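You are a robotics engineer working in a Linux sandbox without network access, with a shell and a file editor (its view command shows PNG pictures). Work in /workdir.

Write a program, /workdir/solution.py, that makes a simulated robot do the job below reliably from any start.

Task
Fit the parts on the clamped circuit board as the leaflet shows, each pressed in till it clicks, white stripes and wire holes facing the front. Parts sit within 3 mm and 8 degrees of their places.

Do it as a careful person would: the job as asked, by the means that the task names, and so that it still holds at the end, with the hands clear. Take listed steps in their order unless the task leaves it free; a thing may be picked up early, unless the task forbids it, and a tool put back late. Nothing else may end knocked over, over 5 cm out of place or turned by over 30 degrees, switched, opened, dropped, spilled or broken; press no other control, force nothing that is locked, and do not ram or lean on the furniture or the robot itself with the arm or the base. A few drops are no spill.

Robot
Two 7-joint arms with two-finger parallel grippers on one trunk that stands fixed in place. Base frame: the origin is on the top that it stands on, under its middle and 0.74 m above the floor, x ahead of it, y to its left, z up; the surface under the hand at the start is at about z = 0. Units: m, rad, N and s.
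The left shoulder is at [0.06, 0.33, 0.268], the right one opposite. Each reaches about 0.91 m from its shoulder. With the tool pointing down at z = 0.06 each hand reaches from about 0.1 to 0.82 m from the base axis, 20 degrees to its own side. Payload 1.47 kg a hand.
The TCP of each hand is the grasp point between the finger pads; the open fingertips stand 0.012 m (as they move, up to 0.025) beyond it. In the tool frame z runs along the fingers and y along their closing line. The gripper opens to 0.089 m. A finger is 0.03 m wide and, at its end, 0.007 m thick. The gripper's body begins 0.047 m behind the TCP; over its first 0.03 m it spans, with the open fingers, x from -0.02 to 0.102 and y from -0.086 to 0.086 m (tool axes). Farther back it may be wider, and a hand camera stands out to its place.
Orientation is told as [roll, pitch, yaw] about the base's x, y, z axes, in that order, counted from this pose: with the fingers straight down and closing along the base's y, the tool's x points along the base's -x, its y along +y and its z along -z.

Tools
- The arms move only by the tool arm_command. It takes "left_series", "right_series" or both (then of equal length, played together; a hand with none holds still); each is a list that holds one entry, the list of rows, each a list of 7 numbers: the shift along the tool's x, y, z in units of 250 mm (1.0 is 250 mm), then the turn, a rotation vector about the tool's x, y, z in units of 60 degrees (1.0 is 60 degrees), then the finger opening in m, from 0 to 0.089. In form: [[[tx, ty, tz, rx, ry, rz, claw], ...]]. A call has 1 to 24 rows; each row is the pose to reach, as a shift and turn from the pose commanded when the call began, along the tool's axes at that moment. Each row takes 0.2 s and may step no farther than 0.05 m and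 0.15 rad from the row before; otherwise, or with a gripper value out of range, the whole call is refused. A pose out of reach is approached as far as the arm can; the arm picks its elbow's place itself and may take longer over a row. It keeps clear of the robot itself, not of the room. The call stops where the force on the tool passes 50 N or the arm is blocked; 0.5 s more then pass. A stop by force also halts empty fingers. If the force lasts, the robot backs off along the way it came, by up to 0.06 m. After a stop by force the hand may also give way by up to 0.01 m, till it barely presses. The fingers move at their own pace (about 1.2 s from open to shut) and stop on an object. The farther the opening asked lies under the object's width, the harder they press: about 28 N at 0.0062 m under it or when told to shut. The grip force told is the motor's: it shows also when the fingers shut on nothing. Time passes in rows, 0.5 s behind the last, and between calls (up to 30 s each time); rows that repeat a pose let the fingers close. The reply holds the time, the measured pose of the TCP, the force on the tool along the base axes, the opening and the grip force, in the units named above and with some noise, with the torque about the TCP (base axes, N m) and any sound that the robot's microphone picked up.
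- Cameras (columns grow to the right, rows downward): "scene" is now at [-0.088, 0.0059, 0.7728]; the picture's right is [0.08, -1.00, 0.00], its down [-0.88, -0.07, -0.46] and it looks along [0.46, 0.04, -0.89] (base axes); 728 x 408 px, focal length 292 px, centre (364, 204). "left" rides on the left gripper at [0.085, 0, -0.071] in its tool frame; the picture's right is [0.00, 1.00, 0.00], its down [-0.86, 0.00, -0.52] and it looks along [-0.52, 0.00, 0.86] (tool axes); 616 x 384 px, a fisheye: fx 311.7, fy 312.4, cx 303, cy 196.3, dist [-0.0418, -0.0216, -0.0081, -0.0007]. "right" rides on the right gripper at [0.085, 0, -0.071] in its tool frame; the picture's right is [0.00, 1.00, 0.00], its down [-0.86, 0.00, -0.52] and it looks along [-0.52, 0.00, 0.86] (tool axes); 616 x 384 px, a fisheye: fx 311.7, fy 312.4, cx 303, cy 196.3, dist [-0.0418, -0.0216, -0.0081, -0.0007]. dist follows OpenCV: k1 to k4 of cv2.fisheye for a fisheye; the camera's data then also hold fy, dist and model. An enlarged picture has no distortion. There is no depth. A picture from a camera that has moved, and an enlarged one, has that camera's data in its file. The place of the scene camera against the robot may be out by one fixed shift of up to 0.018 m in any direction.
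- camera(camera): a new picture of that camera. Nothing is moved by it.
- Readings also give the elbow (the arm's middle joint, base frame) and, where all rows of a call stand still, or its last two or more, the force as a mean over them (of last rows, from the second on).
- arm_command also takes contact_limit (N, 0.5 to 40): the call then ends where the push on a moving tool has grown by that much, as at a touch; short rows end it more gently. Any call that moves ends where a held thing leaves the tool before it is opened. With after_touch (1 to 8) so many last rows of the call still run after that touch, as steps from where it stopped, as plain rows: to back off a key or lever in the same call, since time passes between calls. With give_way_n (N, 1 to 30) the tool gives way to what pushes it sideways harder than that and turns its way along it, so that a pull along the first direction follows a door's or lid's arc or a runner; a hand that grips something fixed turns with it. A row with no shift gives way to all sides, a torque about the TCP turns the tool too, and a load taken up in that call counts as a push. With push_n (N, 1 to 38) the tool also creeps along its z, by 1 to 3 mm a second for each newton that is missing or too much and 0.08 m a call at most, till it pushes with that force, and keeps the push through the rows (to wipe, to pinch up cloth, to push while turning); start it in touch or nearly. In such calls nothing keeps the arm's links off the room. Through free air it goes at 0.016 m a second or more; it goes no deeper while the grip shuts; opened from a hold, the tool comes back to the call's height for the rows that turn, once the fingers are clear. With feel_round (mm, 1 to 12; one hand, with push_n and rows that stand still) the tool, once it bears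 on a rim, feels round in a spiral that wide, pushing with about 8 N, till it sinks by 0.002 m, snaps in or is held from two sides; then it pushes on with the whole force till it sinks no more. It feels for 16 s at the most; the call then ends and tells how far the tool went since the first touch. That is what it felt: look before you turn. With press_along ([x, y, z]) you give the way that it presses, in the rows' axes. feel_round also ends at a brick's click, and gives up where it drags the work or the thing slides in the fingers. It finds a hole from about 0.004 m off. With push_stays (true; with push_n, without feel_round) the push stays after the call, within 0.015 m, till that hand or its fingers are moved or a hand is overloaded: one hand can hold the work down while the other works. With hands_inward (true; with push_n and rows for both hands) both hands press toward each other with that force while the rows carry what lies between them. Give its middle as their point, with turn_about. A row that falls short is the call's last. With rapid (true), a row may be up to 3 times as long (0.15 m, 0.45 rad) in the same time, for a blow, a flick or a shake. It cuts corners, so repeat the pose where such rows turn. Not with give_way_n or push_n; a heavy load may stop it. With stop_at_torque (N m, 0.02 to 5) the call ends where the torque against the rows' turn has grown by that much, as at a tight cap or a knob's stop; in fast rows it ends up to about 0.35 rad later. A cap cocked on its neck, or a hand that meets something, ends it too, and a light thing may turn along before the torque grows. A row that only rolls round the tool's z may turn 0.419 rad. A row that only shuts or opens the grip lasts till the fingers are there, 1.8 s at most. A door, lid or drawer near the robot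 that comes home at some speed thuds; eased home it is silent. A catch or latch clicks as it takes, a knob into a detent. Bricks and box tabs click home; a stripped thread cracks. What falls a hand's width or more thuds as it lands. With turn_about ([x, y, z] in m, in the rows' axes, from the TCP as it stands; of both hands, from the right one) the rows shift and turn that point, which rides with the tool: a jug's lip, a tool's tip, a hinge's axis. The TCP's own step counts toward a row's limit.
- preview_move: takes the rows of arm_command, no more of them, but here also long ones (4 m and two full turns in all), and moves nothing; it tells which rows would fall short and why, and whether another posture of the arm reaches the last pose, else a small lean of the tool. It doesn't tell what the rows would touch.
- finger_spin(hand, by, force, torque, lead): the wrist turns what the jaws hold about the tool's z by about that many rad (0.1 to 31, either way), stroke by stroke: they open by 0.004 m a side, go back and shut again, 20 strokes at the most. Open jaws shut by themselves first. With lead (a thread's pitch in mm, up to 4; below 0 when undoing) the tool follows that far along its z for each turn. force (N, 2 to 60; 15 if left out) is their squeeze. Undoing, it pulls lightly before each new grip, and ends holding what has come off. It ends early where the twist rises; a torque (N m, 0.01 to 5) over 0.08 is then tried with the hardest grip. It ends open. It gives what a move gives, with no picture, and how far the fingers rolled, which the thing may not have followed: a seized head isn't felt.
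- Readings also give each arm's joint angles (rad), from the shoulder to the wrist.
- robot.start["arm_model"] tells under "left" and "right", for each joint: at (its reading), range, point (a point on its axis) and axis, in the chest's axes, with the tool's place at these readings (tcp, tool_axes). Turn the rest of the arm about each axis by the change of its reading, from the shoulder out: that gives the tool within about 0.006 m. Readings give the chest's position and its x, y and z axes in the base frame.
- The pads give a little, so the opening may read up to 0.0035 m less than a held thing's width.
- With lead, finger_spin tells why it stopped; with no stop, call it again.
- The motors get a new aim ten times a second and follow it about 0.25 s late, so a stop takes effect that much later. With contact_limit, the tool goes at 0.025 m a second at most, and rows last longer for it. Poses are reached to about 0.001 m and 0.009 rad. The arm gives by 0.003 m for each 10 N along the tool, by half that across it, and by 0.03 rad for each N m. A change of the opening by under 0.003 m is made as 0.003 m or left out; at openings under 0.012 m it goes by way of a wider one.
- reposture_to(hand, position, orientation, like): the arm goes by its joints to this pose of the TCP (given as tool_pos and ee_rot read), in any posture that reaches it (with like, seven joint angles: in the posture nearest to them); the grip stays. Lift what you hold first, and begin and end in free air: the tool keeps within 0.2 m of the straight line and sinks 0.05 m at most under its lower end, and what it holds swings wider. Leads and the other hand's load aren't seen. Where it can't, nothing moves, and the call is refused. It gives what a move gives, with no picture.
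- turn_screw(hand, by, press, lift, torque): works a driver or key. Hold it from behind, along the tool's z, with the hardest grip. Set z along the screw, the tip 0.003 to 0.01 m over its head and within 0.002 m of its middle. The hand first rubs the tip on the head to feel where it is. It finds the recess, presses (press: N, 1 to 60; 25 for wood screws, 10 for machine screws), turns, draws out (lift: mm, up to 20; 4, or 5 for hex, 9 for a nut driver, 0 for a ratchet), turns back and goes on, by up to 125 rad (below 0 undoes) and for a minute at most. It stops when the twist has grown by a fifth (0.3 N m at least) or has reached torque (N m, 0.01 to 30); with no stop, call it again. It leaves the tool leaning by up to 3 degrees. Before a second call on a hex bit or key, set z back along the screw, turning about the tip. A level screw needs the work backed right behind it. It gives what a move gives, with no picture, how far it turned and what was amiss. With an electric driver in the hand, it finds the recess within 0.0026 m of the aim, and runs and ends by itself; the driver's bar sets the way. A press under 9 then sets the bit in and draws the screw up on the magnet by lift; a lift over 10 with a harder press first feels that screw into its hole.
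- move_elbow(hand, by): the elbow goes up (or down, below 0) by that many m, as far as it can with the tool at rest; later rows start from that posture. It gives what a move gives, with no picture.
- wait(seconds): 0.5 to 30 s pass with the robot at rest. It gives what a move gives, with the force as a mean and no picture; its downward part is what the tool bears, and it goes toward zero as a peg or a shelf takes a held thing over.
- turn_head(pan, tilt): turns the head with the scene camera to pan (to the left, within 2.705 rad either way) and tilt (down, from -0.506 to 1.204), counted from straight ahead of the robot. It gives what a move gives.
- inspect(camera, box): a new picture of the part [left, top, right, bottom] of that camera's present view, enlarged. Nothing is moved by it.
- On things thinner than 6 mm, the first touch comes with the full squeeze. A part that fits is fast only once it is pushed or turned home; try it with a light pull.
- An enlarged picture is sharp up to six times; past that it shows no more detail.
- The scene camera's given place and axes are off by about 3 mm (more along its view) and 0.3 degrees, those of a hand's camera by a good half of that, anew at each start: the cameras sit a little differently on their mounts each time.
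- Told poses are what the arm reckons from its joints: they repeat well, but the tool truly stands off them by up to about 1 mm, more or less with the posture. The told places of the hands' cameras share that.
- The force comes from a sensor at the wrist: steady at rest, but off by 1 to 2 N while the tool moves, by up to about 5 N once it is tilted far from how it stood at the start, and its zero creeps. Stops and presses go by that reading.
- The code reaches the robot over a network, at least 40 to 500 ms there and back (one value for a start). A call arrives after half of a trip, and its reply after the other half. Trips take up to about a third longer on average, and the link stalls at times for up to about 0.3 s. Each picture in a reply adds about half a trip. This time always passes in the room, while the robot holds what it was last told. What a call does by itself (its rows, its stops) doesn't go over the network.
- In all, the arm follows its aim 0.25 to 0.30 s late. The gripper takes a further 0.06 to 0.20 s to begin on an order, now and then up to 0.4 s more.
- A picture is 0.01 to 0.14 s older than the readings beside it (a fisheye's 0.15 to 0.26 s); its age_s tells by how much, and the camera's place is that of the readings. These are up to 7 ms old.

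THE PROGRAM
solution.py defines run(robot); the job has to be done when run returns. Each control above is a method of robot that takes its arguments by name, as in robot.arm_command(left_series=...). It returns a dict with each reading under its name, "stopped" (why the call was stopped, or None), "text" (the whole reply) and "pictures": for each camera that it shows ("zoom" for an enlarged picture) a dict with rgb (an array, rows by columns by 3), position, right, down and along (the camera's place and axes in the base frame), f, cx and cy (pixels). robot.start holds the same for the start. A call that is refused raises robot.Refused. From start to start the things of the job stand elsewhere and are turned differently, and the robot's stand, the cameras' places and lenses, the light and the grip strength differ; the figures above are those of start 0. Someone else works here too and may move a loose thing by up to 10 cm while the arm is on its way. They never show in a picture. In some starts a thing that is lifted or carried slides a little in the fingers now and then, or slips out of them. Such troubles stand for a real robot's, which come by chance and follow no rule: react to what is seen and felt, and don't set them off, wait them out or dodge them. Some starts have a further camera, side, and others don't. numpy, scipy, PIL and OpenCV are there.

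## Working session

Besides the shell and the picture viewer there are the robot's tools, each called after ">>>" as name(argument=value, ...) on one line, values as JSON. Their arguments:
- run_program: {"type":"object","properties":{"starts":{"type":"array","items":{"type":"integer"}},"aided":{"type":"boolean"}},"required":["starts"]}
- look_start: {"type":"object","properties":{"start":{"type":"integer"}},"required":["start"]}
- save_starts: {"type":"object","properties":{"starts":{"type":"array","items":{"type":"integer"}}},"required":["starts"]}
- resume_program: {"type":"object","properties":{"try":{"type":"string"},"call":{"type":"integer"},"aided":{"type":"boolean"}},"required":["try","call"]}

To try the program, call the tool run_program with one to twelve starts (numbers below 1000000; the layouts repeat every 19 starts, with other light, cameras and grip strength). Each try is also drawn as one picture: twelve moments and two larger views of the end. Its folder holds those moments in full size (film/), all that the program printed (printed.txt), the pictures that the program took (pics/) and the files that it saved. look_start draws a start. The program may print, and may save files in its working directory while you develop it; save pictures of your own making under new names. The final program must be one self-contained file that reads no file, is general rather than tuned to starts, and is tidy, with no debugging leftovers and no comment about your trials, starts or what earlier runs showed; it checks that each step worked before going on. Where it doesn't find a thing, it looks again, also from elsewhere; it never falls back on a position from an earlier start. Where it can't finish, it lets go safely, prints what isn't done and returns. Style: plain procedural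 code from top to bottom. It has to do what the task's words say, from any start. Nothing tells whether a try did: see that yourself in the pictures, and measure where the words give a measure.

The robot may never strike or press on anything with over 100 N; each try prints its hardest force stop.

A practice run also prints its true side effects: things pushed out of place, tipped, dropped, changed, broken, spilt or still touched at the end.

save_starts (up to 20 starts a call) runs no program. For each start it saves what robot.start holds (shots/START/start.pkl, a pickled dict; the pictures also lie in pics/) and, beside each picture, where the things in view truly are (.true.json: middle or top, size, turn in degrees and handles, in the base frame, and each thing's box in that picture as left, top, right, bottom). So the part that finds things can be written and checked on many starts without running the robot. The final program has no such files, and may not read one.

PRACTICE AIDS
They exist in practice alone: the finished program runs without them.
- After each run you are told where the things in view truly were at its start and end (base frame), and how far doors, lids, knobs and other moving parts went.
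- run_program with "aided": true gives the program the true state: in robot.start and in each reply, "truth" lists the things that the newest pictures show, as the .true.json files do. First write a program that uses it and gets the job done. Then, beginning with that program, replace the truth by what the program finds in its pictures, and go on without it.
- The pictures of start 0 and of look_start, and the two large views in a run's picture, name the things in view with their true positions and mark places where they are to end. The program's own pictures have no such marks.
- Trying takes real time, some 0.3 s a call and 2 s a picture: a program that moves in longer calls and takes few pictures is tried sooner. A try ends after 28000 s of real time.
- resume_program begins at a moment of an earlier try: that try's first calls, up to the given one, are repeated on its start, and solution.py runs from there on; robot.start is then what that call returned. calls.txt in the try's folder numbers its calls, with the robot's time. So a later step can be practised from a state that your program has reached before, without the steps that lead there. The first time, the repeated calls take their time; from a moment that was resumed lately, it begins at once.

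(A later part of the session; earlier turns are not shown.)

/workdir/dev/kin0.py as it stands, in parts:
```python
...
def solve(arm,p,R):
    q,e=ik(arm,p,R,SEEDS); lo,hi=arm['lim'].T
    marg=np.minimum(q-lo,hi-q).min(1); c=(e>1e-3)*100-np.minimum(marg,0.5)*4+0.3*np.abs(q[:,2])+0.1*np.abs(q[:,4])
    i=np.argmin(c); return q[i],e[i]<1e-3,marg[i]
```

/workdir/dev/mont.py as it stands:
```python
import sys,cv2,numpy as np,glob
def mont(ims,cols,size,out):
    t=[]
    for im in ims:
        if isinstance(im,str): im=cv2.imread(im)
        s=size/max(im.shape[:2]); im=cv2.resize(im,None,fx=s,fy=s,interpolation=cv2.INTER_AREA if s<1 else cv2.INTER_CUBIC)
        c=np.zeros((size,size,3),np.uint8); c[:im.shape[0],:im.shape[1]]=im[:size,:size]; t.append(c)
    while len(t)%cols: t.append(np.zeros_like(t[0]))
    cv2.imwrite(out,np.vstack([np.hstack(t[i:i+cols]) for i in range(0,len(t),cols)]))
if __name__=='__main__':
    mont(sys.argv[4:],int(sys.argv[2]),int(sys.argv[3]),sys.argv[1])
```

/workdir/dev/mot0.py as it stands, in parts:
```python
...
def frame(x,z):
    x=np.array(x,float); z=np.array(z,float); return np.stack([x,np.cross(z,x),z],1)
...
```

```bash
cd /workdir; R=$(ls -d runs/* | tail -1); cut -c1-460 $R/printed.txt | grep  -A1 -E "^(PUSH|   ==|dict|   TR)" | grep -v "^move\|^--"; F=($(ls $R/pics/*zoom.png | tail -4)); python3 dev/mont.py /tmp/a.png 2 616 ${F[@]}
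```

```text
dict_keys(['stopped', 'text', 'time_s', 'left_tool_pos', 'left_ee_rot', 'left_contact_force', 'left_moment', 'left_width', 'left_grasp_force', 'left_joint angles', 'left_elbow', 'right_tool_pos', 'right_ee_rot', 'right_contact_force', 'right_moment', 'right_width', 'right_grasp_force', 'right_joint angles', 'right_elbow', 'chest position', 'chest axes', 'head pan, tilt', '2.79 times; it has an f, cx and cy of its own', 'truth', 'pictures', 'arm_model']) di
goto left [0.3  0.35 0.25] True err [ 0.   0.3 -0.1] [-0.002 -0.002  0.   ] t 49.2 None dq [ 0.03 -0.   -0.03  0.   -0.02  0.    0.02] [-0.08 -0.85 -0.    2.66 -0.    1.34 -1.65] 3.6
   == 5 0 [ 5.  -0.2 64.5] [0.1, 0.1, 0.7] [0.01, -0.01, 0.01] stopped in row 10 (right hand): the force on the tool changed by as much as was asked; the commanded pose now lies on the row's line, as far along as the tool got []
   == 3 0 [ 3.1  0.3 64.6] [-0.1, -0.1, 0.7] [0.01, -0.02, 0.01] stopped in row 10 (right hand): the force on the tool changed by as much as was asked; the commanded pose now lies on the row's line, as far along as the tool got []
   == 2 0 [ 1.8 -0.4 64.4] [-0.5, -0.4, 0.6] [0.04, -0.03, 0.0] stopped in row 10 (right hand): the force on the tool changed by as much as was asked; the commanded pose now lies on the row's line, as far along as the tool got []
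   == 1.5 0 [ 1.9 -0.1 64.4] [-0.2, -0.3, 0.5] [0.01, -0.05, 0.0] stopped in row 9 (right hand): the force on the tool changed by as much as was asked; the commanded pose now lies on the row's line, as far along as the tool got []
   == 1 0 [ 0.6  0.5 64.6] [0.0, -0.2, 0.8] [0.05, -0.01, 0.0] stopped in row 10 (right hand): the force on the tool changed by as much as was asked; the commanded pose now lies on the row's line, as far along as the tool got []
   == -3 0 [-2.6  0.1 64.6] [-0.1, 0.1, 0.8] [0.01, -0.03, 0.01] stopped in row 10 (right hand): the force on the tool changed by as much as was asked; the commanded pose now lies on the row's line, as far along as the tool got []
   == -2 0 [-2.2 -0.5 64.7] [0.0, -0.3, 0.8] [0.02, 0.01, 0.01] stopped in row 10 (right hand): the force on the tool changed by as much as was asked; the commanded pose now lies on the row's line, as far along as the tool got []
   == -1.5 0 [-1.8  0.7 64.7] [-0.2, 0.0, 0.8] [0.01, -0.02, 0.0] stopped in row 11 (right hand): the force on the tool changed by as much as was asked; the commanded pose now lies on the row's line, as far along as the tool got []
   == -1 0 [-0.3 -0.5 63.9] [0.0, 0.0, 1.0] [0.01, -0.06, 0.0] stopped in row 11 (right hand): the force on the tool changed by as much as was asked; the commanded pose now lies on the row's line, as far along as the tool got []
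   == 0 3 [-0.5  3.1 64.8] [-0.4, -0.2, 0.9] [0.04, -0.07, 0.01] stopped in row 10 (right hand): the force on the tool changed by as much as was asked; the commanded pose now lies on the row's line, as far along as the tool got []
   == 0 2 [ 0.3  2.1 64.6] [-0.3, -0.2, 1.0] [0.05, -0.05, 0.01] stopped in row 9 (right hand): the force on the tool changed by as much as was asked; the commanded pose now lies on the row's line, as far along as the tool got []
   == 0 1.5 [-0.4  1.7 64.7] [-0.5, -0.1, 0.9] [0.03, -0.08, 0.0] stopped in row 11 (right hand): the force on the tool changed by as much as was asked; the commanded pose now lies on the row's line, as far along as the tool got []
   == 0 1 [ 0.3  0.9 64.6] [-0.4, -0.4, 1.2] [0.03, -0.03, 0.0] stopped in row 10 (right hand): the force on the tool changed by as much as was asked; the commanded pose now lies on the row's line, as far along as the tool got []
   == 0 -3 [ 0.3 -3.3 64.6] [-0.1, -0.1, 0.8] [0.05, -0.03, 0.0] stopped in row 11 (right hand): the force on the tool changed by as much as was asked; the commanded pose now lies on the row's line, as far along as the tool got []
   == 0 -2 [ 0.1 -1.4 60.9] [0.5, 1.1, 0.8] [0.03, -0.05, 0.0] stopped in row 13 (right hand): the force on the tool changed by as much as was asked; the commanded pose now lies on the row's line, as far along as the tool got []
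   == 0 -1.5 [-0.2 -1.8 64.1] [0.5, 0.2, 0.3] [-0.02, -0.06, 0.0] stopped in row 11 (right hand): the force on the tool changed by as much as was asked; the commanded pose now lies on the row's line, as far along as the tool got []
   == 0 -1 [ 0.2 -1.4 61.9] [0.6, -0.2, 0.5] [-0.01, -0.07, 0.0] stopped in row 13 (right hand): the force on the tool changed by as much as was asked; the commanded pose now lies on the row's line, as far along as the tool got []
   == 0 0 [-0.5 -0.3 63.9] [-0.1, -0.3, 1.0] [0.01, -0.02, 0.01] stopped in row 11 (right hand): the force on the tool changed by as much as was asked; the commanded pose now lies on the row's line, as far along as the tool got []
PUSH 4 [0.3449, 0.093, 0.0639] [-0.8, -1.3, 3.5] None , tilt: [0.082, 1.089] ['stopped', 'text', 'time_s', 'chest position', 'chest axes', 'head pan, tilt', 'truth', 'pictures']
PUSH 6 [0.3449, 0.093, 0.0639] [-1.3, -2.1, 5.6] None , tilt: [0.082, 1.089] ['stopped', 'text', 'time_s', 'chest position', 'chest axes', 'head pan, tilt', 'truth', 'pictures']
PUSH 8 [0.345, 0.093, 0.0638] [-1.9, -3.2, 7.5] None , tilt: [0.082, 1.089] ['stopped', 'text', 'time_s', 'chest position', 'chest axes', 'head pan, tilt', 'truth', 'pictures']
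PUSH 10 [0.3451, 0.093, 0.0638] [-3.1, -4.9, 11.7] None , tilt: [0.082, 1.089] ['stopped', 'text', 'time_s', 'chest position', 'chest axes', 'head pan, tilt', 'truth', 'pictures']
PUSH 13 [0.3459, 0.0922, 0.0587] [-1.2, -5.7, 10.3] None , tilt: [0.082, 1.089]
heard: snap ['stopped', 'text', 'time_s', 'chest position', 'chest axes', 'head pan, tilt', 'heard', 'truth', 'pictures']
PUSH 16 [0.3459, 0.0922, 0.0587] [-3.6, -8.5, 16.4] None , tilt: [0.082, 1.089] ['stopped', 'text', 'time_s', 'chest position', 'chest axes', 'head pan, tilt', 'truth', 'pictures']
PUSH 20 [0.3459, 0.0922, 0.0586] [-4.6, -10.3, 20.5] None , tilt: [0.082, 1.089] ['stopped', 'text', 'time_s', 'chest position', 'chest axes', 'head pan, tilt', 'truth', 'pictures']
PUSH 25 [0.346, 0.0922, 0.0579] [-6.1, -12.2, 24.5] None , tilt: [0.082, 1.089] ['stopped', 'text', 'time_s', 'chest position', 'chest axes', 'head pan, tilt', 'truth', 'pictures']
PUSH 30 [0.3463, 0.0924, 0.0566] [-6.4, -14.7, 29.7] None , tilt: [0.082, 1.089] ['stopped', 'text', 'time_s', 'chest position', 'chest axes', 'head pan, tilt', 'truth', 'pictures']
   TRUTH [0.346, 0.092, 0.03] -90.0 0
[{'name': 'mains terminal', 'centre': [0.346, 0.092, 0.03], 'size': [0.026, 0.014, 0.023], 'yaw': -90.0, 'tilt': 0, 'foot_top_z': [0.018, 0.041]}, {'name': 'film capacitor', 'centre': [0.534, -0.359, 0.006], 'size': [0.026, 0.012, 0.026], 'yaw': -132.0, 'tilt': 90, 'foot_top_z': [0.0, 0.012]}, {'name': 'ring choke', 'centre': [0.269, 0.161, 0.009], 'size': [0.028, 0.02, 0.034], 'yaw': -43.0, 'tilt': 98, 'foot_top_z': [-0.003, 0.021]}, {'name': 'dimming mod
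```

View /tmp/a.png

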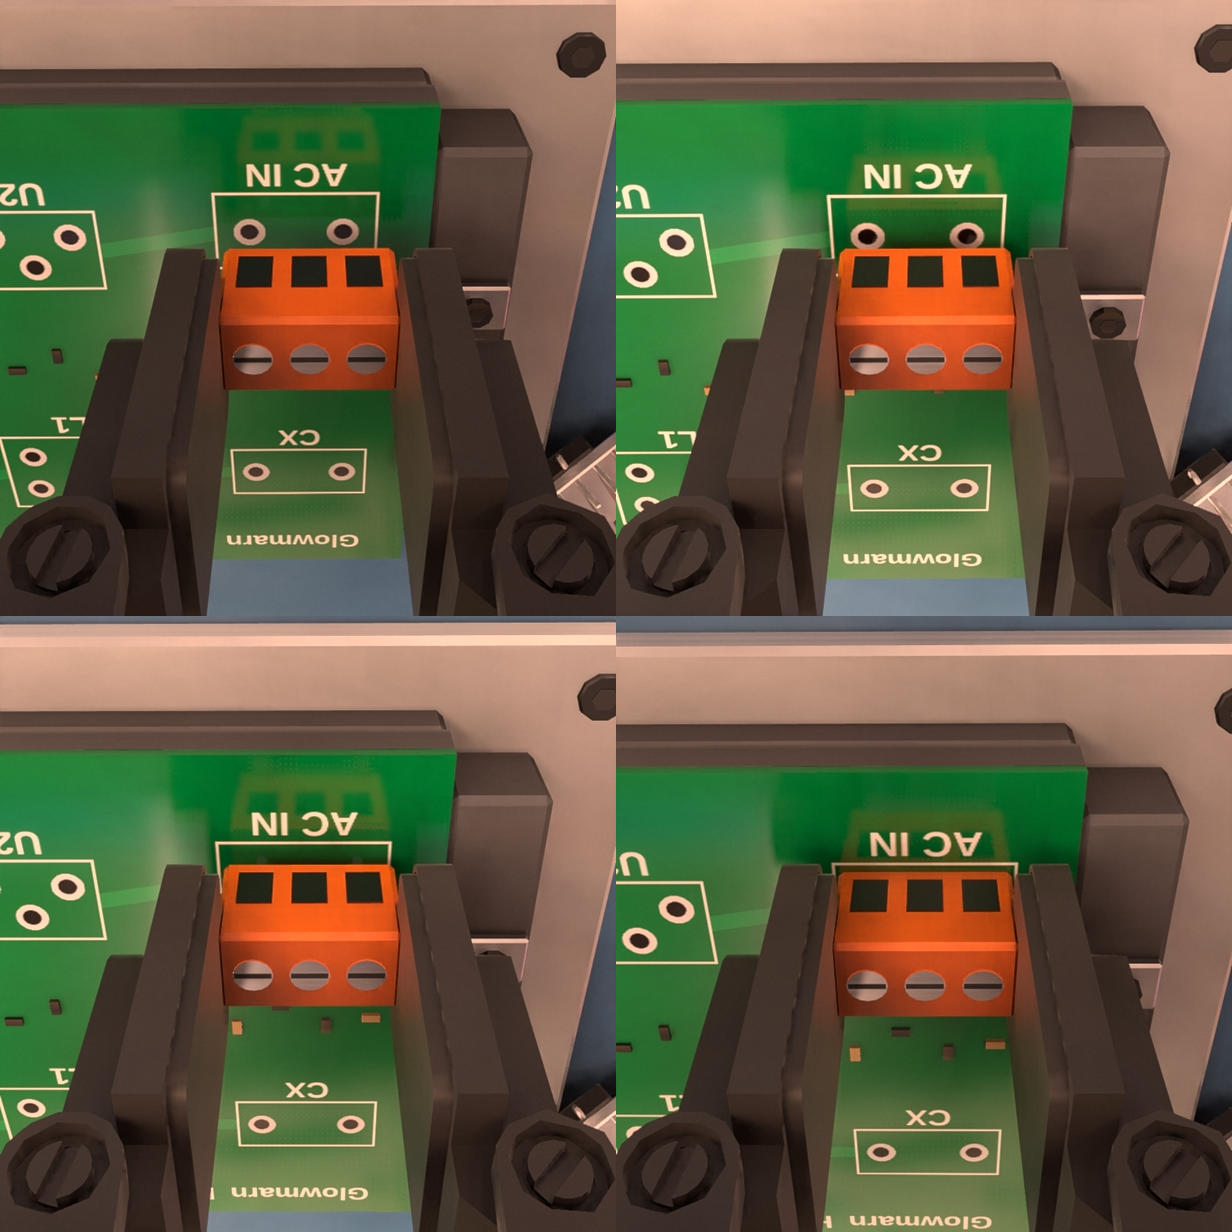

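```bash
mkdir -p /workdir/src; cd /workdir; cat > src/a_head.py <<'EOF'
"""Fit eleven through-hole parts on the clamped board, in the leaflet's order.

A lying part is taken by its pin end with one hand and passed to the other hand,
which takes it by its top. Poses come from fitting shape models to pictures.
A pose is a pair (position, rotation matrix); lengths are in m unless marked mm.
"""
import itertools

import cv2
import numpy as np
from scipy.spatial import ConvexHull
from scipy.spatial.transform import Rotation

MM = 0.001
HANDS = ("left", "right")
OTHER = {"left": "right", "right": "left"}
SIDE = {"left": 1, "right": -1}
UP = np.array([0.0, 0.0, 1.0])
TOOL_DOWN = np.diag([-1.0, 1.0, -1.0])


# ---------------------------------------------------------------- geometry

def turn(vector):
    return Rotation.from_rotvec(vector).as_matrix()


def turn_between(first, second):
    """Rotation vector, in the outer frame, that takes one rotation to the other."""
    return Rotation.from_matrix(second @ np.swapaxes(first, -1, -2)).as_rotvec()


def unit(vector):
    vector = np.asarray(vector, float)
    return vector / (np.linalg.norm(vector, axis=-1, keepdims=True) + 1e-12)


def axes_from(x, z):
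    """Rotation with the given z axis and its x axis as near to x as can be."""
    z = unit(z)
    x = unit(x - z * np.dot(x, z))
    return np.stack([x, np.cross(z, x), z], 1)


def compose(outer, inner):
    return outer[0] + outer[1] @ inner[0], outer[1] @ inner[1]


def invert(pose):
    return -pose[1].T @ pose[0], pose[1].T


def place(pose, points):
    return np.asarray(points) @ pose[1].T + pose[0]


def shifted(pose, by):
    return pose[0] + by, pose[1]


def box(pose, low, high):
    """Obstacle (middle, axes, half sizes) that spans low..high (mm) in a pose's frame."""
    low, high = np.array(low) * MM, np.array(high) * MM
    return place(pose, (low + high) / 2), pose[1], (high - low) / 2


def box_distance(points, boxes):
    """Signed distance of each point to the nearest of the boxes."""
    nearest = np.full(points.shape[:-1], 1.0)
    for middle, axes, half in boxes:
        over = np.abs((points - middle) @ axes) - half
        outside = np.sqrt((np.maximum(over, 0) ** 2).sum(-1))
        nearest = np.minimum(nearest, outside + np.minimum(over.max(-1), 0))
    return nearest
EOF
cat > src/d_arms.py <<'EOF'


# ---------------------------------------------------------------- arm model

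OPEN = 0.089
CAMERA_AT = np.array([0.085, 0.0, -0.071])
CAMERA_AXES = axes_from(np.array([0.0, 1.0, 0.0]), [-0.519, 0.0, 0.855])
PARK = np.array([-1.45, -0.45, 0.0, 2.5, 0.0, 1.1, -1.0])
SEEDS = np.array([[swing, 0.0, 0.0, 2.2, 0.0, 1.0, roll] for swing in (-0.4, 1.0) for roll in (-2.4, 0.0, 2.4)]
                 + [[0.5 - lean, -0.5, lean, 2.4, 0.5 * lean, 1.2, roll] for lean in (-1, 1) for roll in (-2.6, 2.6)])


def finger_reach(width):
    """How far the fingertips stand beyond the TCP; they swing on 55 mm links."""
    return np.sqrt(0.055 ** 2 - (width / 2 - 0.009) ** 2) - 0.030


def read_arm(start, hand):
    model = start["arm_model"][hand]
    chest = np.array(start["chest position"]), np.array(start["chest axes"]).T
    axes = unit(np.array(model["axis"]) @ chest[1].T)
    cross = np.cross(np.eye(3), axes[:, None])
    tool_axes = Rotation.from_matrix(np.array(model["tool_axes"]).T).as_matrix()
    return {"at": np.array(model["at"]), "range": np.array(model["range"]).T, "points": place(chest, model["point"]),
            "axes": axes, "cross": cross, "tool": compose(chest, (np.array(model["tcp"]), tool_axes))}


def forward(arm, joints):
    """Tool positions, tool axes, joint points and joint axes for rows of joint angles."""
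    change = np.atleast_2d(joints) - arm["at"]
    rotation, shift = np.eye(3)[None], np.zeros((len(change), 3))
    points, axes = np.zeros((2, len(change), 7, 3))
    for j, cross in enumerate(arm["cross"]):
        points[:, j] = rotation @ arm["points"][j] + shift
        axes[:, j] = rotation @ arm["axes"][j]
        angle = change[:, j, None, None]
        rotation = rotation @ (np.eye(3) + np.sin(angle) * cross + (1 - np.cos(angle)) * (cross @ cross))
        shift = points[:, j] - rotation @ arm["points"][j]
    return rotation @ arm["tool"][0] + shift, rotation @ arm["tool"][1], points, axes


def inverse(arm, pose, joints, easing=35):
    """Joint angles for a pose from each row of seeds, and which of them reach it."""
    joints = np.array(np.atleast_2d(joints), float)
    low, high = arm["range"]
    for step in range(easing + 12):
        position, rotation, points, axes = forward(arm, joints)
        error = np.hstack([pose[0] - position, 0.3 * turn_between(rotation, pose[1])])
        motion = np.concatenate([np.cross(axes, position[:, None] - points), 0.3 * axes], 2)
        jacobian = motion.transpose(0, 2, 1)
        ease = np.zeros_like(joints)
        if step < easing:
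            ease = np.maximum(0, low + 0.5 - joints) - np.maximum(0, joints - high + 0.5)
            ease -= joints * [0, 0, 0.15, 0, 0.03, 0, 0]
        rest = error[..., None] - jacobian @ ease[..., None]
        change = ease + (motion @ np.linalg.solve(jacobian @ motion + 1e-4 * np.eye(6), rest))[..., 0]
        change *= np.minimum(1, 0.4 / (np.abs(change).max(1, keepdims=True) + 1e-9))
        joints = np.clip(joints + change, low, high)
    return joints, np.linalg.norm(error, axis=1) < 0.5 * MM


def joint_room(arm, joints):
    return np.minimum(joints - arm["range"][0], arm["range"][1] - joints).min(-1)


def hand_balls(width):
    """Rows of (x, y, z, radius) in the tool frame that cover the hand."""
    tip, half = finger_reach(width), width / 2
    balls = [(0.091, 0, -0.081, 0.022), (0.062, 0, -0.104, 0.014), (-0.038, 0, -0.098, 0.022),
             (0, 0, -0.13, 0.047), (0, 0, -0.175, 0.047), (0, 0, -0.22, 0.052), (0, 0, -0.265, 0.05)]
    for side in (1, -1):
        balls += [(0, side * 0.022, -0.067, 0.028), (0, side * 0.018, -0.1, 0.036),
                  (0, side * (half + 0.012), tip - 0.048, 0.015), (0, side * (0.8 * half + 0.034), tip - 0.075, 0.016)]
        balls += [(x, side * (half + 0.005), tip - z, 0.009) for x in (-0.009, 0.009) for z in (0.007, 0.025)]
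    return np.array(balls)


def body_balls(cell, hand, joints):
    """Middles and radii of the balls that cover an arm, its hand and what it holds."""
    position, rotation, points, _ = forward(cell["arm"][hand], joints)
    balls = hand_balls(cell["width"][hand])
    if cell["holds"][hand]:
        balls = np.vstack([balls, (0, 0, 0.026, 0.024)])
    shoulder, elbow, wrist = points[:, 1], points[:, 3], points[:, 5]
    links = [shoulder + (points[:, 2] - shoulder) * k for k in (0, 0.35, 0.7)]
    links += [elbow + (wrist - elbow) * k for k in (0, 0.3, 0.55, 0.8, 1)]
    middles = np.concatenate([np.stack(links, 1), position[:, None] + balls[:, :3] @ rotation.transpose(0, 2, 1)], 1)
    return middles, np.concatenate([[0.11, 0.085, 0.07, 0.1, 0.075, 0.06, 0.07, 0.075], balls[:, 3]])


def trunk_balls(cell):
    """Rows of (x, y, z, radius) that cover the two arm columns and the camera mast."""
    balls = [(-0.02 - 0.06 * z, 0, z, 0.05) for z in np.arange(0, 0.85, 0.05)]
    for hand in HANDS:
        x, y, _ = cell["arm"][hand]["points"][0]
        balls += [(x, y, z, 0.058) for z in np.arange(0.03, 0.25, 0.04)] + [(x, y, -0.005, 0.068)]
    return np.array(balls)


def clearance(cell, hand, joints, boxes, other_joints=None):
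    """Least gap of an arm to the table, the boxes and the rest of the robot, for each posture."""
    middles, radii = body_balls(cell, hand, joints)
    gap = (np.minimum(box_distance(middles[:, 3:], boxes), middles[:, 3:, 2]) - radii[3:]).min(1)
    if other_joints is None:
        other_joints = joints_of(cell, OTHER[hand])
    others, other_radii = body_balls(cell, OTHER[hand], other_joints)
    trunk = trunk_balls(cell)
    others, other_radii = np.vstack([others[0], trunk[:, :3]]), np.concatenate([other_radii, trunk[:, 3]])
    apart = np.linalg.norm(middles[:, 7:, None] - others, axis=-1) - radii[7:, None] - other_radii
    apart[:, 0, -len(trunk):] += 0.06
    links = np.linalg.norm(middles[:, 3:7, None] - others[:-len(trunk)], axis=-1)
    links -= radii[3:7, None] + other_radii[:-len(trunk)]
    return np.minimum(gap, np.minimum(apart.min((1, 2)), links.min((1, 2))))


def joints_of(cell, hand):
    return np.array(cell["reading"][hand + "_joint angles"])


def tool_pose(cell, hand):
    reading = cell["reading"]
    rotation = Rotation.from_euler("xyz", reading[hand + "_ee_rot"]).as_matrix() @ TOOL_DOWN
    return np.array(reading[hand + "_tool_pos"]), rotation


def find_posture(cell, hand, poses, boxes, other_joints=None, gap=0.008):
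    """The best free posture for the first pose from which the arm can go on to the others.

    Returns (cost, joint angles), or None.
    """
    arm = cell["arm"][hand]
    now = joints_of(cell, hand)
    joints, good = inverse(arm, poses[0], np.vstack([SEEDS, now]))
    joints = joints[good]
    if not len(joints):
        return None
    room, following = joint_room(arm, joints), joints
    good = clearance(cell, hand, joints, boxes, other_joints) > gap
    for pose in poses[1:]:
        following, reached = inverse(arm, pose, following, easing=0)
        room = np.minimum(room, joint_room(arm, following))
        good &= reached & (clearance(cell, hand, following, cell["furniture"], other_joints) > -0.004)
    stretch = np.maximum(0, 1.0 - following[:, 3])
    cost = (6 * np.maximum(0, 0.3 - room) + 0.4 * np.abs(joints[:, 2]) + 0.2 * np.abs(joints[:, 4]) + stretch
            + 0.06 * np.abs(joints - now).max(1))
    cost[~good | (room < 0.06) | (stretch > 0.4)] = np.inf
    best = np.argmin(cost)
    return (cost[best], joints[best]) if np.isfinite(cost[best]) else None
EOF
cat > /tmp/t.py <<'EOF'
import pickle,time
for f in('a_head','d_arms'): exec(open(f'src/{f}.py').read())
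np.set_printoptions(precision=2,suppress=True,linewidth=220)
s=pickle.load(open('shots/0/start.pkl','rb'))
cell=dict(arm={h:read_arm(s,h) for h in HANDS},reading=s,width={h:0.03 for h in HANDS},holds={h:None for h in HANDS},furniture=[])
print(forward(cell['arm']['left'],PARK)[:3],forward(cell['arm']['right'],PARK)[0])
t=time.time()
for x in(0.14,0.18,0.22):
  res=[]
  for back in (0.3,0.5,0.7,0.9):
   for az in (-0.3,0,0.3,0.6):
    for ta in (35,45):
      S=np.array([x,0,0.1]); Q=turn([0,back,0])@turn([0,0,az]); a=np.radians(ta)
      zA=Q@[0,-np.sin(a),-np.cos(a)]; zB=Q@[0,np.cos(a),-np.sin(a)]
      out=[]
      for sg in(1,-1):
        pA=(S-zA*0.018+zB*0.016,axes_from(sg*zB,zA))
        out.append(find_posture(cell,'left',[pA,shifted(pA,-0.05*zA+0.02*zB)],[],PARK))
      pB=(S-zB*0.024,axes_from(zA,zB))
      out.append(find_posture(cell,'right',[shifted(pB,-0.06*zB),pB],[],PARK))
      if all(o is not None for o in out): res.append((max(o[0] for o in out),back,az,ta,out))
  res.sort(key=lambda r:r[0])
  for r in res[:5]: print(x,np.round(r[:4],2),*[o[1] for o in r[4]])
print(time.time()-t)
EOF
python3 /tmp/t.py
```

```text
(array([[0.1 , 0.66, 0.22]]), array([[[ 0.9 ,  0.44, -0.  ],
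        [ 0.44, -0.9 , -0.01],
        [-0.  ,  0.01, -1.  ]]]), array([[[0.06, 0.33, 0.27],
        [0.06, 0.33, 0.27],
        [0.04, 0.2 , 0.53],
        [0.05, 0.25, 0.55],
        [0.09, 0.59, 0.47],
        [0.09, 0.59, 0.47],
        [0.1 , 0.66, 0.37]]])) [[ 0.1  -0.66  0.22]]
0.14 [ 0.7  0.9  0.3 35. ] [ 0.8  -0.24  0.03  2.84  1.21  0.97  2.03] [ 0.81 -0.24  0.02  2.84  1.2   0.97 -1.11] [ 0.29  0.21 -0.02  2.7   1.16  1.5   1.08]
0.14 [ 0.79  0.9   0.   45.  ] [ 0.64 -0.08  0.02  2.86  1.4   1.15  1.46] [ 0.65 -0.08  0.01  2.86  1.4   1.15 -1.68] [ 0.4  -0.17  0.02  2.8   1.14  1.29  1.57]
0.14 [ 0.93  0.9   0.   35.  ] [ 0.72 -0.06 -0.02  2.76  1.2   1.15  1.63] [ 0.71 -0.06 -0.02  2.76  1.2   1.15 -1.52] [ 0.32 -0.2   0.02  2.93  1.27  1.31  1.41]
0.14 [ 0.95  0.9  -0.3  45.  ] [ 0.56  0.19 -0.    2.7   1.27  1.36  1.14] [ 0.56  0.19  0.    2.7   1.27  1.36 -2.  ] [ 0.53 -0.5   0.05  2.93  1.14  1.1   2.04]
0.14 [ 1.37  0.9  -0.3  35.  ] [ 0.62  0.15 -0.    2.63  1.14  1.32  1.29] [ 0.61  0.15  0.    2.63  1.14  1.32 -1.85] [ 1.99 -0.76 -1.74  2.75 -2.58 -0.45 -1.12]
0.18 [ 0.48  0.9   0.   35.  ] [ 0.62  0.03 -0.02  2.65  1.12  1.2   1.63] [ 0.62  0.03 -0.01  2.65  1.12  1.2  -1.51] [ 0.27 -0.08  0.01  2.8   1.22  1.33  1.41]
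0.18 [ 0.49  0.9  -0.3  45.  ] [0.48 0.25 0.   2.59 1.2  1.39 1.18] [ 0.48  0.26  0.01  2.59  1.2   1.39 -1.96] [ 0.47 -0.35  0.02  2.81  1.09  1.13  1.98]
0.18 [ 0.5  0.9  0.3 35. ] [ 0.69 -0.14  0.03  2.74  1.12  1.02  2.01] [ 0.7  -0.14  0.02  2.74  1.12  1.02 -1.13] [ 0.24  0.28 -0.01  2.57  1.12  1.53  1.12]
0.18 [ 0.5  0.9  0.  45. ] [ 0.59  0.01 -0.02  2.75  1.3   1.19  1.47] [ 0.58  0.01 -0.02  2.75  1.3   1.19 -1.67] [ 0.34 -0.06  0.02  2.68  1.08  1.32  1.57]
0.18 [ 0.65  0.7   0.   45.  ] [ 0.64 -0.14  0.02  2.83  1.37  1.03  1.4 ] [ 0.66 -0.14  0.    2.83  1.37  1.03 -1.74] [ 0.42 -0.26  0.01  2.79  1.12  1.19  1.53]
0.22 [ 0.47  0.7   0.   35.  ] [ 0.63 -0.03 -0.02  2.63  1.08  1.06  1.59] [ 0.59 -0.02  0.02  2.63  1.08  1.06 -1.55] [ 0.28 -0.14  0.01  2.77  1.23  1.24  1.33]
0.22 [ 0.48  0.9   0.   35.  ] [ 0.54  0.12 -0.01  2.53  1.05  1.24  1.64] [ 0.54  0.12 -0.    2.53  1.05  1.24 -1.5 ] [0.22 0.03 0.02 2.67 1.18 1.35 1.43]
0.22 [ 0.48  0.9  -0.3  45.  ] [0.42 0.33 0.   2.47 1.13 1.43 1.22] [ 0.41  0.33  0.01  2.47  1.13  1.42 -1.92] [ 0.42 -0.21  0.01  2.69  1.05  1.15  1.95]
0.22 [ 0.48  0.9   0.3  35.  ] [ 0.65 -0.04 -0.02  2.63  1.05  1.06  2.  ] [ 0.65 -0.04 -0.02  2.63  1.05  1.06 -1.15] [ 0.2   0.36 -0.    2.44  1.09  1.56  1.17]
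0.22 [ 0.48  0.9   0.   45.  ] [ 0.5   0.1  -0.01  2.64  1.23  1.22  1.49] [ 0.5   0.1  -0.01  2.64  1.23  1.22 -1.65] [0.29 0.05 0.03 2.55 1.04 1.35 1.58]
5.969456911087036
```

```bash
cd /workdir; cat > src/e_move.py <<'EOF'


# ---------------------------------------------------------------- moving and looking

def note(cell, reply):
    cell["reading"] = reply
    return reply


def obstacles(cell):
    """Boxes for all that is known to stand on the table."""
    return cell["furniture"] + [thing_box(thing) for thing in cell["loose"] + cell["fitted"]]


def slide(cell, hand, pose, step=0.04, **options):
    """Take the tool along a straight line to a pose."""
    position, rotation = tool_pose(cell, hand)
    shift = rotation.T @ (pose[0] - position)
    twist = rotation.T @ turn_between(rotation, pose[1])
    count = int(np.clip(np.ceil(max(np.linalg.norm(shift) / step, np.linalg.norm(twist) / 0.14)), 1, 24))
    whole = np.concatenate([shift / 0.25, twist / (np.pi / 3)])
    rows = [(whole * k / count).tolist() + [cell["asked"][hand]] for k in range(1, count + 1)]
    return note(cell, cell["robot"].arm_command(**{hand + "_series": [rows]}, **options))


def set_fingers(cell, hand, opening):
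    """Drive the fingers to an opening and return the width at which they come to rest."""
    cell["asked"][hand] = float(opening)
    rows = [[0.0] * 6 + [float(opening)]]
    cell["width"][hand] = note(cell, cell["robot"].arm_command(**{hand + "_series": [rows]}))[hand + "_width"]
    return cell["width"][hand]


def path_gap(cell, hand, first, last, boxes):
    """How much clearer than it must be the straight joint path between two postures is."""
    share = np.linspace(0, 1, 6 + int(14 * np.abs(last - first).max()))[:, None]
    joints = first + share * (last - first)
    gaps = clearance(cell, hand, joints, boxes)
    tcp = forward(cell["arm"][hand], joints)[0]
    gone = np.concatenate([[0], np.cumsum(np.linalg.norm(np.diff(tcp, axis=0), axis=1))])
    needed = np.minimum(0.015, np.minimum(gaps[0] + 0.1 * gone, gaps[-1] + 0.1 * (gone[-1] - gone)) - 0.003)
    line = unit(tcp[-1] - tcp[0])
    astray = np.linalg.norm(tcp - tcp[0] - np.outer((tcp - tcp[0]) @ line, line), axis=1).max()
    return min((gaps - needed).min(), 0.17 - astray, tcp[:, 2].min() + 0.04 - min(tcp[0, 2], tcp[-1, 2]))


def plan_path(cell, hand, goal):
    """Postures that lead from the present one to the goal through free air, or None."""
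    arm, now, boxes = cell["arm"][hand], joints_of(cell, hand), obstacles(cell)
    if path_gap(cell, hand, now, goal, boxes) > 0:
        return [goal]
    ways = []
    for rise, inward in ((0.05, 0), (0.1, 0), (0.05, 0.07), (0.16, 0.05), (0.1, 0.14), (0.1, -0.06)):
        for shares in ((0.5,), (0.25, 0.75), (0, 1), (0, 0.5, 1)):
            ways.append((rise, inward, shares))
    for rise, inward, shares in sorted(ways, key=lambda way: way[0] + abs(way[1]) + 0.04 * len(way[2])):
        joints = now + np.array(shares)[:, None] * (goal - now)
        position, rotation, _, _ = forward(arm, joints)
        ends = forward(arm, np.vstack([now, goal]))[0]
        position[:, 2] = np.maximum(position[:, 2], np.interp(shares, (0, 1), ends[:, 2])) + rise
        position += inward * unit([0.25, 0.3 * SIDE[hand], 0] - position * [1, 1, 0])
        joints, reached = inverse(arm, (position, rotation), joints, easing=0)
        stops = [now, *joints, goal]
        if (reached.all() and joint_room(arm, joints).min() > 0.02
                and all(path_gap(cell, hand, a, b, boxes) > 0 for a, b in zip(stops, stops[1:]))):
            return stops[1:]
    return None


def swing(cell, hand, joints, pose=None, splits=2):
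    """One move by the joints; a move that the robot refuses is tried in halves."""
    if pose is None:
        position, rotation, _, _ = forward(cell["arm"][hand], joints)
        pose = position[0], rotation[0]
    angles = Rotation.from_matrix(pose[1] @ TOOL_DOWN).as_euler("xyz")
    try:
        reply = cell["robot"].reposture_to(hand=hand, position=pose[0].tolist(), orientation=angles.tolist(),
                                           like=joints.tolist())
    except cell["robot"].Refused as e:
        debug("refused", hand, joints_of(cell, hand), joints, e)
        halfway = (joints_of(cell, hand) + joints) / 2
        return splits > 0 and swing(cell, hand, halfway, None, splits - 1) and swing(cell, hand, joints, pose, splits - 1)
    note(cell, reply)
    debug("swing", hand, pose[0], joints, reply["time_s"], reply["stopped"])
    return np.linalg.norm(tool_pose(cell, hand)[0] - pose[0]) < 0.01


def travel(cell, hand, joints, pose=None):
    """Bring an arm to a posture, sending the other arm aside if it bars the way."""
    path = plan_path(cell, hand, joints)
    if path is None and not is_parked(cell, OTHER[hand]) and joints is not PARK and park(cell, OTHER[hand]):
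        path = plan_path(cell, hand, joints)
    if path is None:
        debug("no path", hand, joints_of(cell, hand), joints)
        return False
    return all(swing(cell, hand, stop) for stop in path[:-1]) and swing(cell, hand, joints, pose)


def is_parked(cell, hand):
    return np.abs(joints_of(cell, hand) - PARK)[[1, 3]].max() < 0.3 and joints_of(cell, hand)[0] < -1.0


def park(cell, hand):
    """Swing an arm out to its own side, clear of the work and of the scene camera's view."""
    return is_parked(cell, hand) or travel(cell, hand, PARK)


def go_to(cell, hand, poses, gap=0.008):
    """Travel to the first pose, in a posture from which the others can be reached."""
    found = find_posture(cell, hand, poses, obstacles(cell), gap=gap)
    if found is None:
        found = find_posture(cell, hand, poses, obstacles(cell), PARK, gap)
        if found is None or not park(cell, OTHER[hand]):
            return False
    return travel(cell, hand, found[1], poses[0])


def aim_pose(point, heading, lean, distance):
    """Tool pose with its x axis toward a heading, leaning so far, whose camera looks at a point."""
    rotation = turn(UP * heading) @ turn([0, -lean, 0]) @ np.diag([1.0, -1.0, -1.0])
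    return point - rotation @ (CAMERA_AT + distance * CAMERA_AXES[:, 2]), rotation


def as_view(cell, camera, picture):
    """A picture with its camera's pose, corrected by what calibration found."""
    axes = np.stack([picture["right"], picture["down"], picture["along"]], 1)
    axes = Rotation.from_matrix(axes).as_matrix()
    return {"rgb": picture["rgb"], "at": np.array(picture["position"]) + axes @ cell["mount"][camera], "axes": axes,
            "f": picture["f"], "centre": np.array([picture["cx"], picture["cy"]]), "camera": camera}


def look(cell, hand, point, radius):
    """An enlarged picture from a hand's camera of what lies within a radius of a point."""
    lens = cell["lens"][hand]
    tool = tool_pose(cell, hand)
    ray = (place(invert(tool), point) - CAMERA_AT) @ CAMERA_AXES
    off_axis = np.arctan2(np.hypot(ray[0], ray[1]), ray[2])
    middle = np.array([lens["cx"], lens["cy"]]) + lens["f"] * off_axis * unit(ray[:2])
    size = np.array(lens["rgb"].shape[1::-1])
    half = np.clip(lens["f"] * np.arctan(radius / np.linalg.norm(ray)), 52, size[1] / 2 - 1)
    middle = np.clip(middle, half, size - half)
    area = np.concatenate([middle - half, middle + half]).round().astype(int).tolist()
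    view = as_view(cell, hand, cell["robot"].inspect(camera=hand, box=area)["pictures"]["zoom"])
    view.update(tool=tool, width=cell["width"][hand])
    return view
EOF
cat > dev/collect.py <<'EOF'

import pickle
np.set_printoptions(precision=3,suppress=True,linewidth=200)
def debug(*a): print(*a)
def thing_box(t): return t
def run(robot):
    s=robot.start
    cell=dict(robot=robot,arm={h:read_arm(s,h) for h in HANDS},reading=s,width={h:0.089 for h in HANDS},asked={h:0.089 for h in HANDS},holds={h:None for h in HANDS},furniture=[],loose=[],fitted=[],
       mount={c:np.zeros(3) for c in('left','right','scene')},lens=s['pictures'])
    data=[]
    def keep(tag,v,**k):
        v=dict(v,tag=tag,**k); v['rgb']=cv2.imencode('.png',v['rgb'])[1]; data.append(v)
    cell['furniture']=[box((np.zeros(3),np.eye(3)),(520,-400,0),(800,400,270))]
    for h in HANDS:
        if not park(cell,h): print('NOPARK',h)
    r=note(cell,robot.turn_head(pan=0.0,tilt=1.1))
    r=robot.camera(camera='scene'); T=r['truth']; keep('wide',as_view(cell,'scene',r['pictures']['scene']),truth=T,q=[joints_of(cell,h) for h in HANDS])
    for x in(120,284,448):
        for y in(100,200):
            keep('survey',as_view(cell,'scene',robot.inspect(camera='scene',box=[x-15,y-5,x+179,y+104])['pictures']['zoom']))
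    N={t['name']:t for t in T}; cell['furniture']=[]
    for t in T:
        if t['name'] in('leaflet','board carton','emptied bin'):
            c=np.array(t['centre']); R=turn(UP*np.radians(t['yaw'])); h=np.array(t['size'])/2
            if t['name']=='leaflet':
                cell['furniture'].append(box((c*[1,1,0]-R[:,1]*h[1],R@turn([-0.47,0,0])),(-215,-5,0),(215,150,305)))
            else: cell['furniture'].append((c,R,h+0.005))
    L,Rr=N['left kitting block']['centre'],N['right kitting block']['centre']
    B=np.array([max(L[0],Rr[0])+0.01,round((L[1]+Rr[1])/2/0.05)*0.05,0.024])
    for y in(-0.5,0.52): cell['furniture'].append(box((B*[1,1,0]+[0.33,y,0],np.eye(3)),(-90,-120,0),(90,120,125)))
    cell['furniture'].append(box((np.zeros(3),np.eye(3)),(-1000,-1000,-100),(1000,1000,45)))
    for h in HANDS:
        for head,lean in((np.pi,0.2),(SIDE[h]*-np.pi/2,0.1)):
            p=aim_pose(B,head,lean,0.24)
            if go_to(cell,h,[p]):
                keep('board',look(cell,h,B,0.13))
                keep('fingers',look(cell,h,place(tool_pose(cell,h),[0,0,-0.005]),0.07))
        for t in T:
            P=np.array(t['centre'])
            if t['size'][0]>0.05 or (P[1]>0)!=(h=='left'): continue
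            if cell['width'][h]>0.05: set_fingers(cell,h,0.04)
            n=0
            out=np.arctan2(P[1]-0.33*SIDE[h],P[0]-0.06)
            for d in(-1.9*SIDE[h],0,1.9*SIDE[h],-2.6*SIDE[h],2.6*SIDE[h]):
                R=turn(UP*(out+d))@np.diag([1.,-1,-1]); p=(np.array([P[0],P[1],0.105])+0.012*R[:,0],R)
                f=find_posture(cell,h,[p],obstacles(cell))
                if f is not None and travel(cell,h,f[1],p):
                    keep('part',look(cell,h,P,0.042),truth=t); n+=1
                if n==2: break
            if n<2: print('FEW',t,n)
        park(cell,h)
    pickle.dump(data,open('data.pkl','wb'))
EOF
cat src/a_head.py src/d_arms.py src/e_move.py dev/collect.py > solution.py
```

```text
(no output)
```

>>> run_program(starts=[1,5,8], aided=true)

```text
start 1: the program crashed; ended at 11 s after 11 calls; force stops 0; side effects: none; picture: runs/008_start1/film.png
truly, at the start (base frame, m): mains terminal middle [0.182, 0.307, 0.007], turned 16.0 degrees; film capacitor middle [0.339, 0.004, 0.014], turned -171.0 degrees; ring choke middle [0.386, 0.326, 0.009], turned 165.0 degrees; dimming module middle [0.154, -0.02, 0.008], turned 43.0 degrees; bulk capacitor middle [0.272, 0.283, 0.011], turned -112.0 degrees; bulk capacitor middle [0.385, 0.586, 0.011], turned 99.0 degrees; power transformer middle [0.154, 0.133, 0.017], turned -39.0 degrees; transistor cooler middle [0.222, 0.174, 0.008], turned -33.0 degrees; output capacitor middle [0.269, 0.0, 0.008], turned 11.0 degrees; output capacitor middle [0.257, -0.159, 0.008], turned 86.0 degrees; output terminal middle [0.108, -0.163, 0.007], turned 63.0 degrees; leaflet middle [0.613, 0.046, 0.133], turned -88.0 degrees; left kitting block middle [0.37, 0.43, 0.006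], turned -90.0 degrees; right kitting block middle [0.37, -0.13, 0.006], turned -90.0 degrees
truly, at the end (base frame, m): mains terminal middle [0.182, 0.307, 0.007], turned 16.0 degrees; film capacitor middle [0.339, 0.004, 0.014], turned -171.0 degrees; ring choke middle [0.386, 0.326, 0.009], turned 165.0 degrees; dimming module middle [0.154, -0.02, 0.008], turned 43.0 degrees; bulk capacitor middle [0.272, 0.283, 0.011], turned -112.0 degrees; bulk capacitor middle [0.385, 0.586, 0.011], turned 99.0 degrees; power transformer middle [0.154, 0.133, 0.017], turned -39.0 degrees; transistor cooler middle [0.222, 0.174, 0.008], turned -33.0 degrees; output capacitor middle [0.269, 0.0, 0.008], turned 11.0 degrees; output capacitor middle [0.257, -0.159, 0.008], turned 86.0 degrees; output terminal middle [0.108, -0.163, 0.007], turned 63.0 degrees; left kitting block middle [0.37, 0.43, 0.006], turned -90.0 degrees
swing left [0.1   0.661 0.218] [-1.45 -0.45  0.    2.5   0.    1.1  -1.  ] 4.7 None
swing right [ 0.47  -0.45   0.334] [-0.325 -0.174  0.041  1.922 -0.005  1.397 -1.63 ] 6.8 None
swing right [ 0.1   -0.661  0.218] [-1.45 -0.45  0.    2.5   0.    1.1  -1.  ] 8.8 None
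Traceback (most recent call last):
  File "solution.py", line 395, in run
    L,Rr=N['left kitting block']['centre'],N['right kitting block']['centre']
                                           ~^^^^^^^^^^^^^^^^^^^^^^^
KeyError: 'right kitting block'

start 5: the program crashed; ended at 11 s after 11 calls; force stops 0; side effects: none; picture: runs/008_start5/film.png
truly, at the start (base frame, m): mains terminal middle [0.133, 0.23, 0.007], turned -90.0 degrees; film capacitor middle [0.053, -0.22, 0.006], turned -92.0 degrees; ring choke middle [0.361, 0.231, 0.013], turned 32.0 degrees; dimming module middle [0.239, -0.31, 0.008], turned 51.0 degrees; bulk capacitor middle [0.407, 0.314, 0.011], turned -170.0 degrees; bulk capacitor middle [0.135, 0.102, 0.011], turned -9.0 degrees; power transformer middle [0.317, -0.061, 0.019], turned 136.0 degrees; transistor cooler middle [0.413, 0.444, 0.008], turned -151.0 degrees; output capacitor middle [0.393, -0.248, 0.008], turned -109.0 degrees; output capacitor middle [0.41, 0.088, 0.008], turned -173.0 degrees; output terminal middle [0.371, 0.129, 0.007], turned -39.0 degrees; left kitting block middle [0.27, 0.38, 0.006], turned -90.0 degrees; emptied bin middle [0.605, 0.62, 0.038], turned -93.0 degrees; leaflet middle [0.556, 0.166, 0.133], turned -92.0 degrees; right kitting block middle [0.27, -0.18, 0.006], turned -90.0 degrees
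truly, at the end (base frame, m): mains terminal middle [0.133, 0.23, 0.007], turned -90.0 degrees; film capacitor middle [0.053, -0.22, 0.006], turned -92.0 degrees; ring choke middle [0.361, 0.231, 0.013], turned 32.0 degrees; dimming module middle [0.239, -0.31, 0.008], turned 51.0 degrees; bulk capacitor middle [0.407, 0.314, 0.011], turned -170.0 degrees; bulk capacitor middle [0.135, 0.102, 0.011], turned -9.0 degrees; power transformer middle [0.317, -0.061, 0.019], turned 136.0 degrees; transistor cooler middle [0.413, 0.444, 0.008], turned -151.0 degrees; output capacitor middle [0.393, -0.248, 0.008], turned -109.0 degrees; output capacitor middle [0.41, 0.088, 0.008], turned -173.0 degrees; output terminal middle [0.371, 0.129, 0.007], turned -39.0 degrees; left kitting block middle [0.27, 0.38, 0.006], turned -90.0 degrees
swing left [0.1   0.661 0.218] [-1.45 -0.45  0.    2.5   0.    1.1  -1.  ] 4.9 None
swing right [ 0.409 -0.473  0.322] [-0.368 -0.343 -0.018  2.116 -0.004  1.373 -1.731] 7.1 None
swing right [ 0.1   -0.661  0.218] [-1.45 -0.45  0.    2.5   0.    1.1  -1.  ] 9.2 None
Traceback (most recent call last):
  File "solution.py", line 395, in run
    L,Rr=N['left kitting block']['centre'],N['right kitting block']['centre']
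                                           ~^^^^^^^^^^^^^^^^^^^^^^^
KeyError: 'right kitting block'

start 8: the program crashed; ended at 16 s after 12 calls; force stops 0; side effects: none; picture: runs/008_start8/film.png
truly, at the start (base frame, m): mains terminal middle [0.461, -0.039, 0.009], turned -76.0 degrees; film capacitor middle [0.482, -0.21, 0.006], turned 62.0 degrees; ring choke middle [0.261, 0.077, 0.009], turned 45.0 degrees; dimming module middle [0.144, -0.215, 0.008], turned 111.0 degrees; bulk capacitor middle [0.471, 0.352, 0.011], turned 40.0 degrees; bulk capacitor middle [0.37, 0.326, 0.014], turned 59.0 degrees; power transformer middle [0.268, -0.206, 0.017], turned -180.0 degrees; transistor cooler middle [0.556, 0.187, 0.008], turned -25.0 degrees; output capacitor middle [0.218, -0.206, 0.008], turned -97.0 degrees; output capacitor middle [0.289, -0.055, 0.008], turned 158.0 degrees; output terminal middle [0.47, 0.007, 0.007], turned 100.0 degrees; leaflet middle [0.62, -0.074, 0.133], turned -89.0 degrees; left kitting block middle [0.335, 0.236, 0.006], turned -97.0 degrees; right kitting block middle [0.37, -0.33, 0.006], turned -90.0 degrees; emptied bin middle [0.705, 0.47, 0.038], turned -93.0 degrees
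truly, at the end (base frame, m): mains terminal middle [0.461, -0.039, 0.009], turned -76.0 degrees; film capacitor middle [0.482, -0.21, 0.006], turned 62.0 degrees; ring choke middle [0.261, 0.077, 0.009], turned 45.0 degrees; dimming module middle [0.144, -0.215, 0.008], turned 111.0 degrees; bulk capacitor middle [0.471, 0.352, 0.011], turned 40.0 degrees; bulk capacitor middle [0.37, 0.326, 0.014], turned 59.0 degrees; power transformer middle [0.268, -0.206, 0.017], turned -180.0 degrees; transistor cooler middle [0.556, 0.187, 0.008], turned -25.0 degrees; output capacitor middle [0.218, -0.206, 0.008], turned -97.0 degrees; output capacitor middle [0.289, -0.055, 0.008], turned 158.0 degrees; output terminal middle [0.47, 0.007, 0.007], turned 100.0 degrees
swing left [0.453 0.38  0.311] [ 0.684 -0.399 -0.693  2.1   -0.226  1.342 -2.18 ] 1.8 None
swing left [0.253 0.627 0.291] [-0.737 -0.451 -0.229  2.284 -0.074  1.281 -1.39 ] 4.4 None
swing left [0.1   0.661 0.218] [-1.45 -0.45  0.    2.5   0.    1.1  -1.  ] 6.2 None
swing right [ 0.101 -0.661  0.218] [-1.45 -0.45  0.    2.5   0.    1.1  -1.  ] 10.7 None
Traceback (most recent call last):
  File "solution.py", line 395, in run
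    L,Rr=N['left kitting block']['centre'],N['right kitting block']['centre']
         ~^^^^^^^^^^^^^^^^^^^^^^
KeyError: 'left kitting block'
```

```bash
cd /workdir; ls runs/*start1; grep -E "FEW|refused|no path|NOPARK|stopped" runs/0{08,09,10}*/printed.txt | cut -c1-330
```

```text
calls.txt
film
film.png
pics
printed.txt
solution.pygrep: runs/009*/printed.txt: No such file or directory
grep: runs/010*/printed.txt: No such file or directory
```

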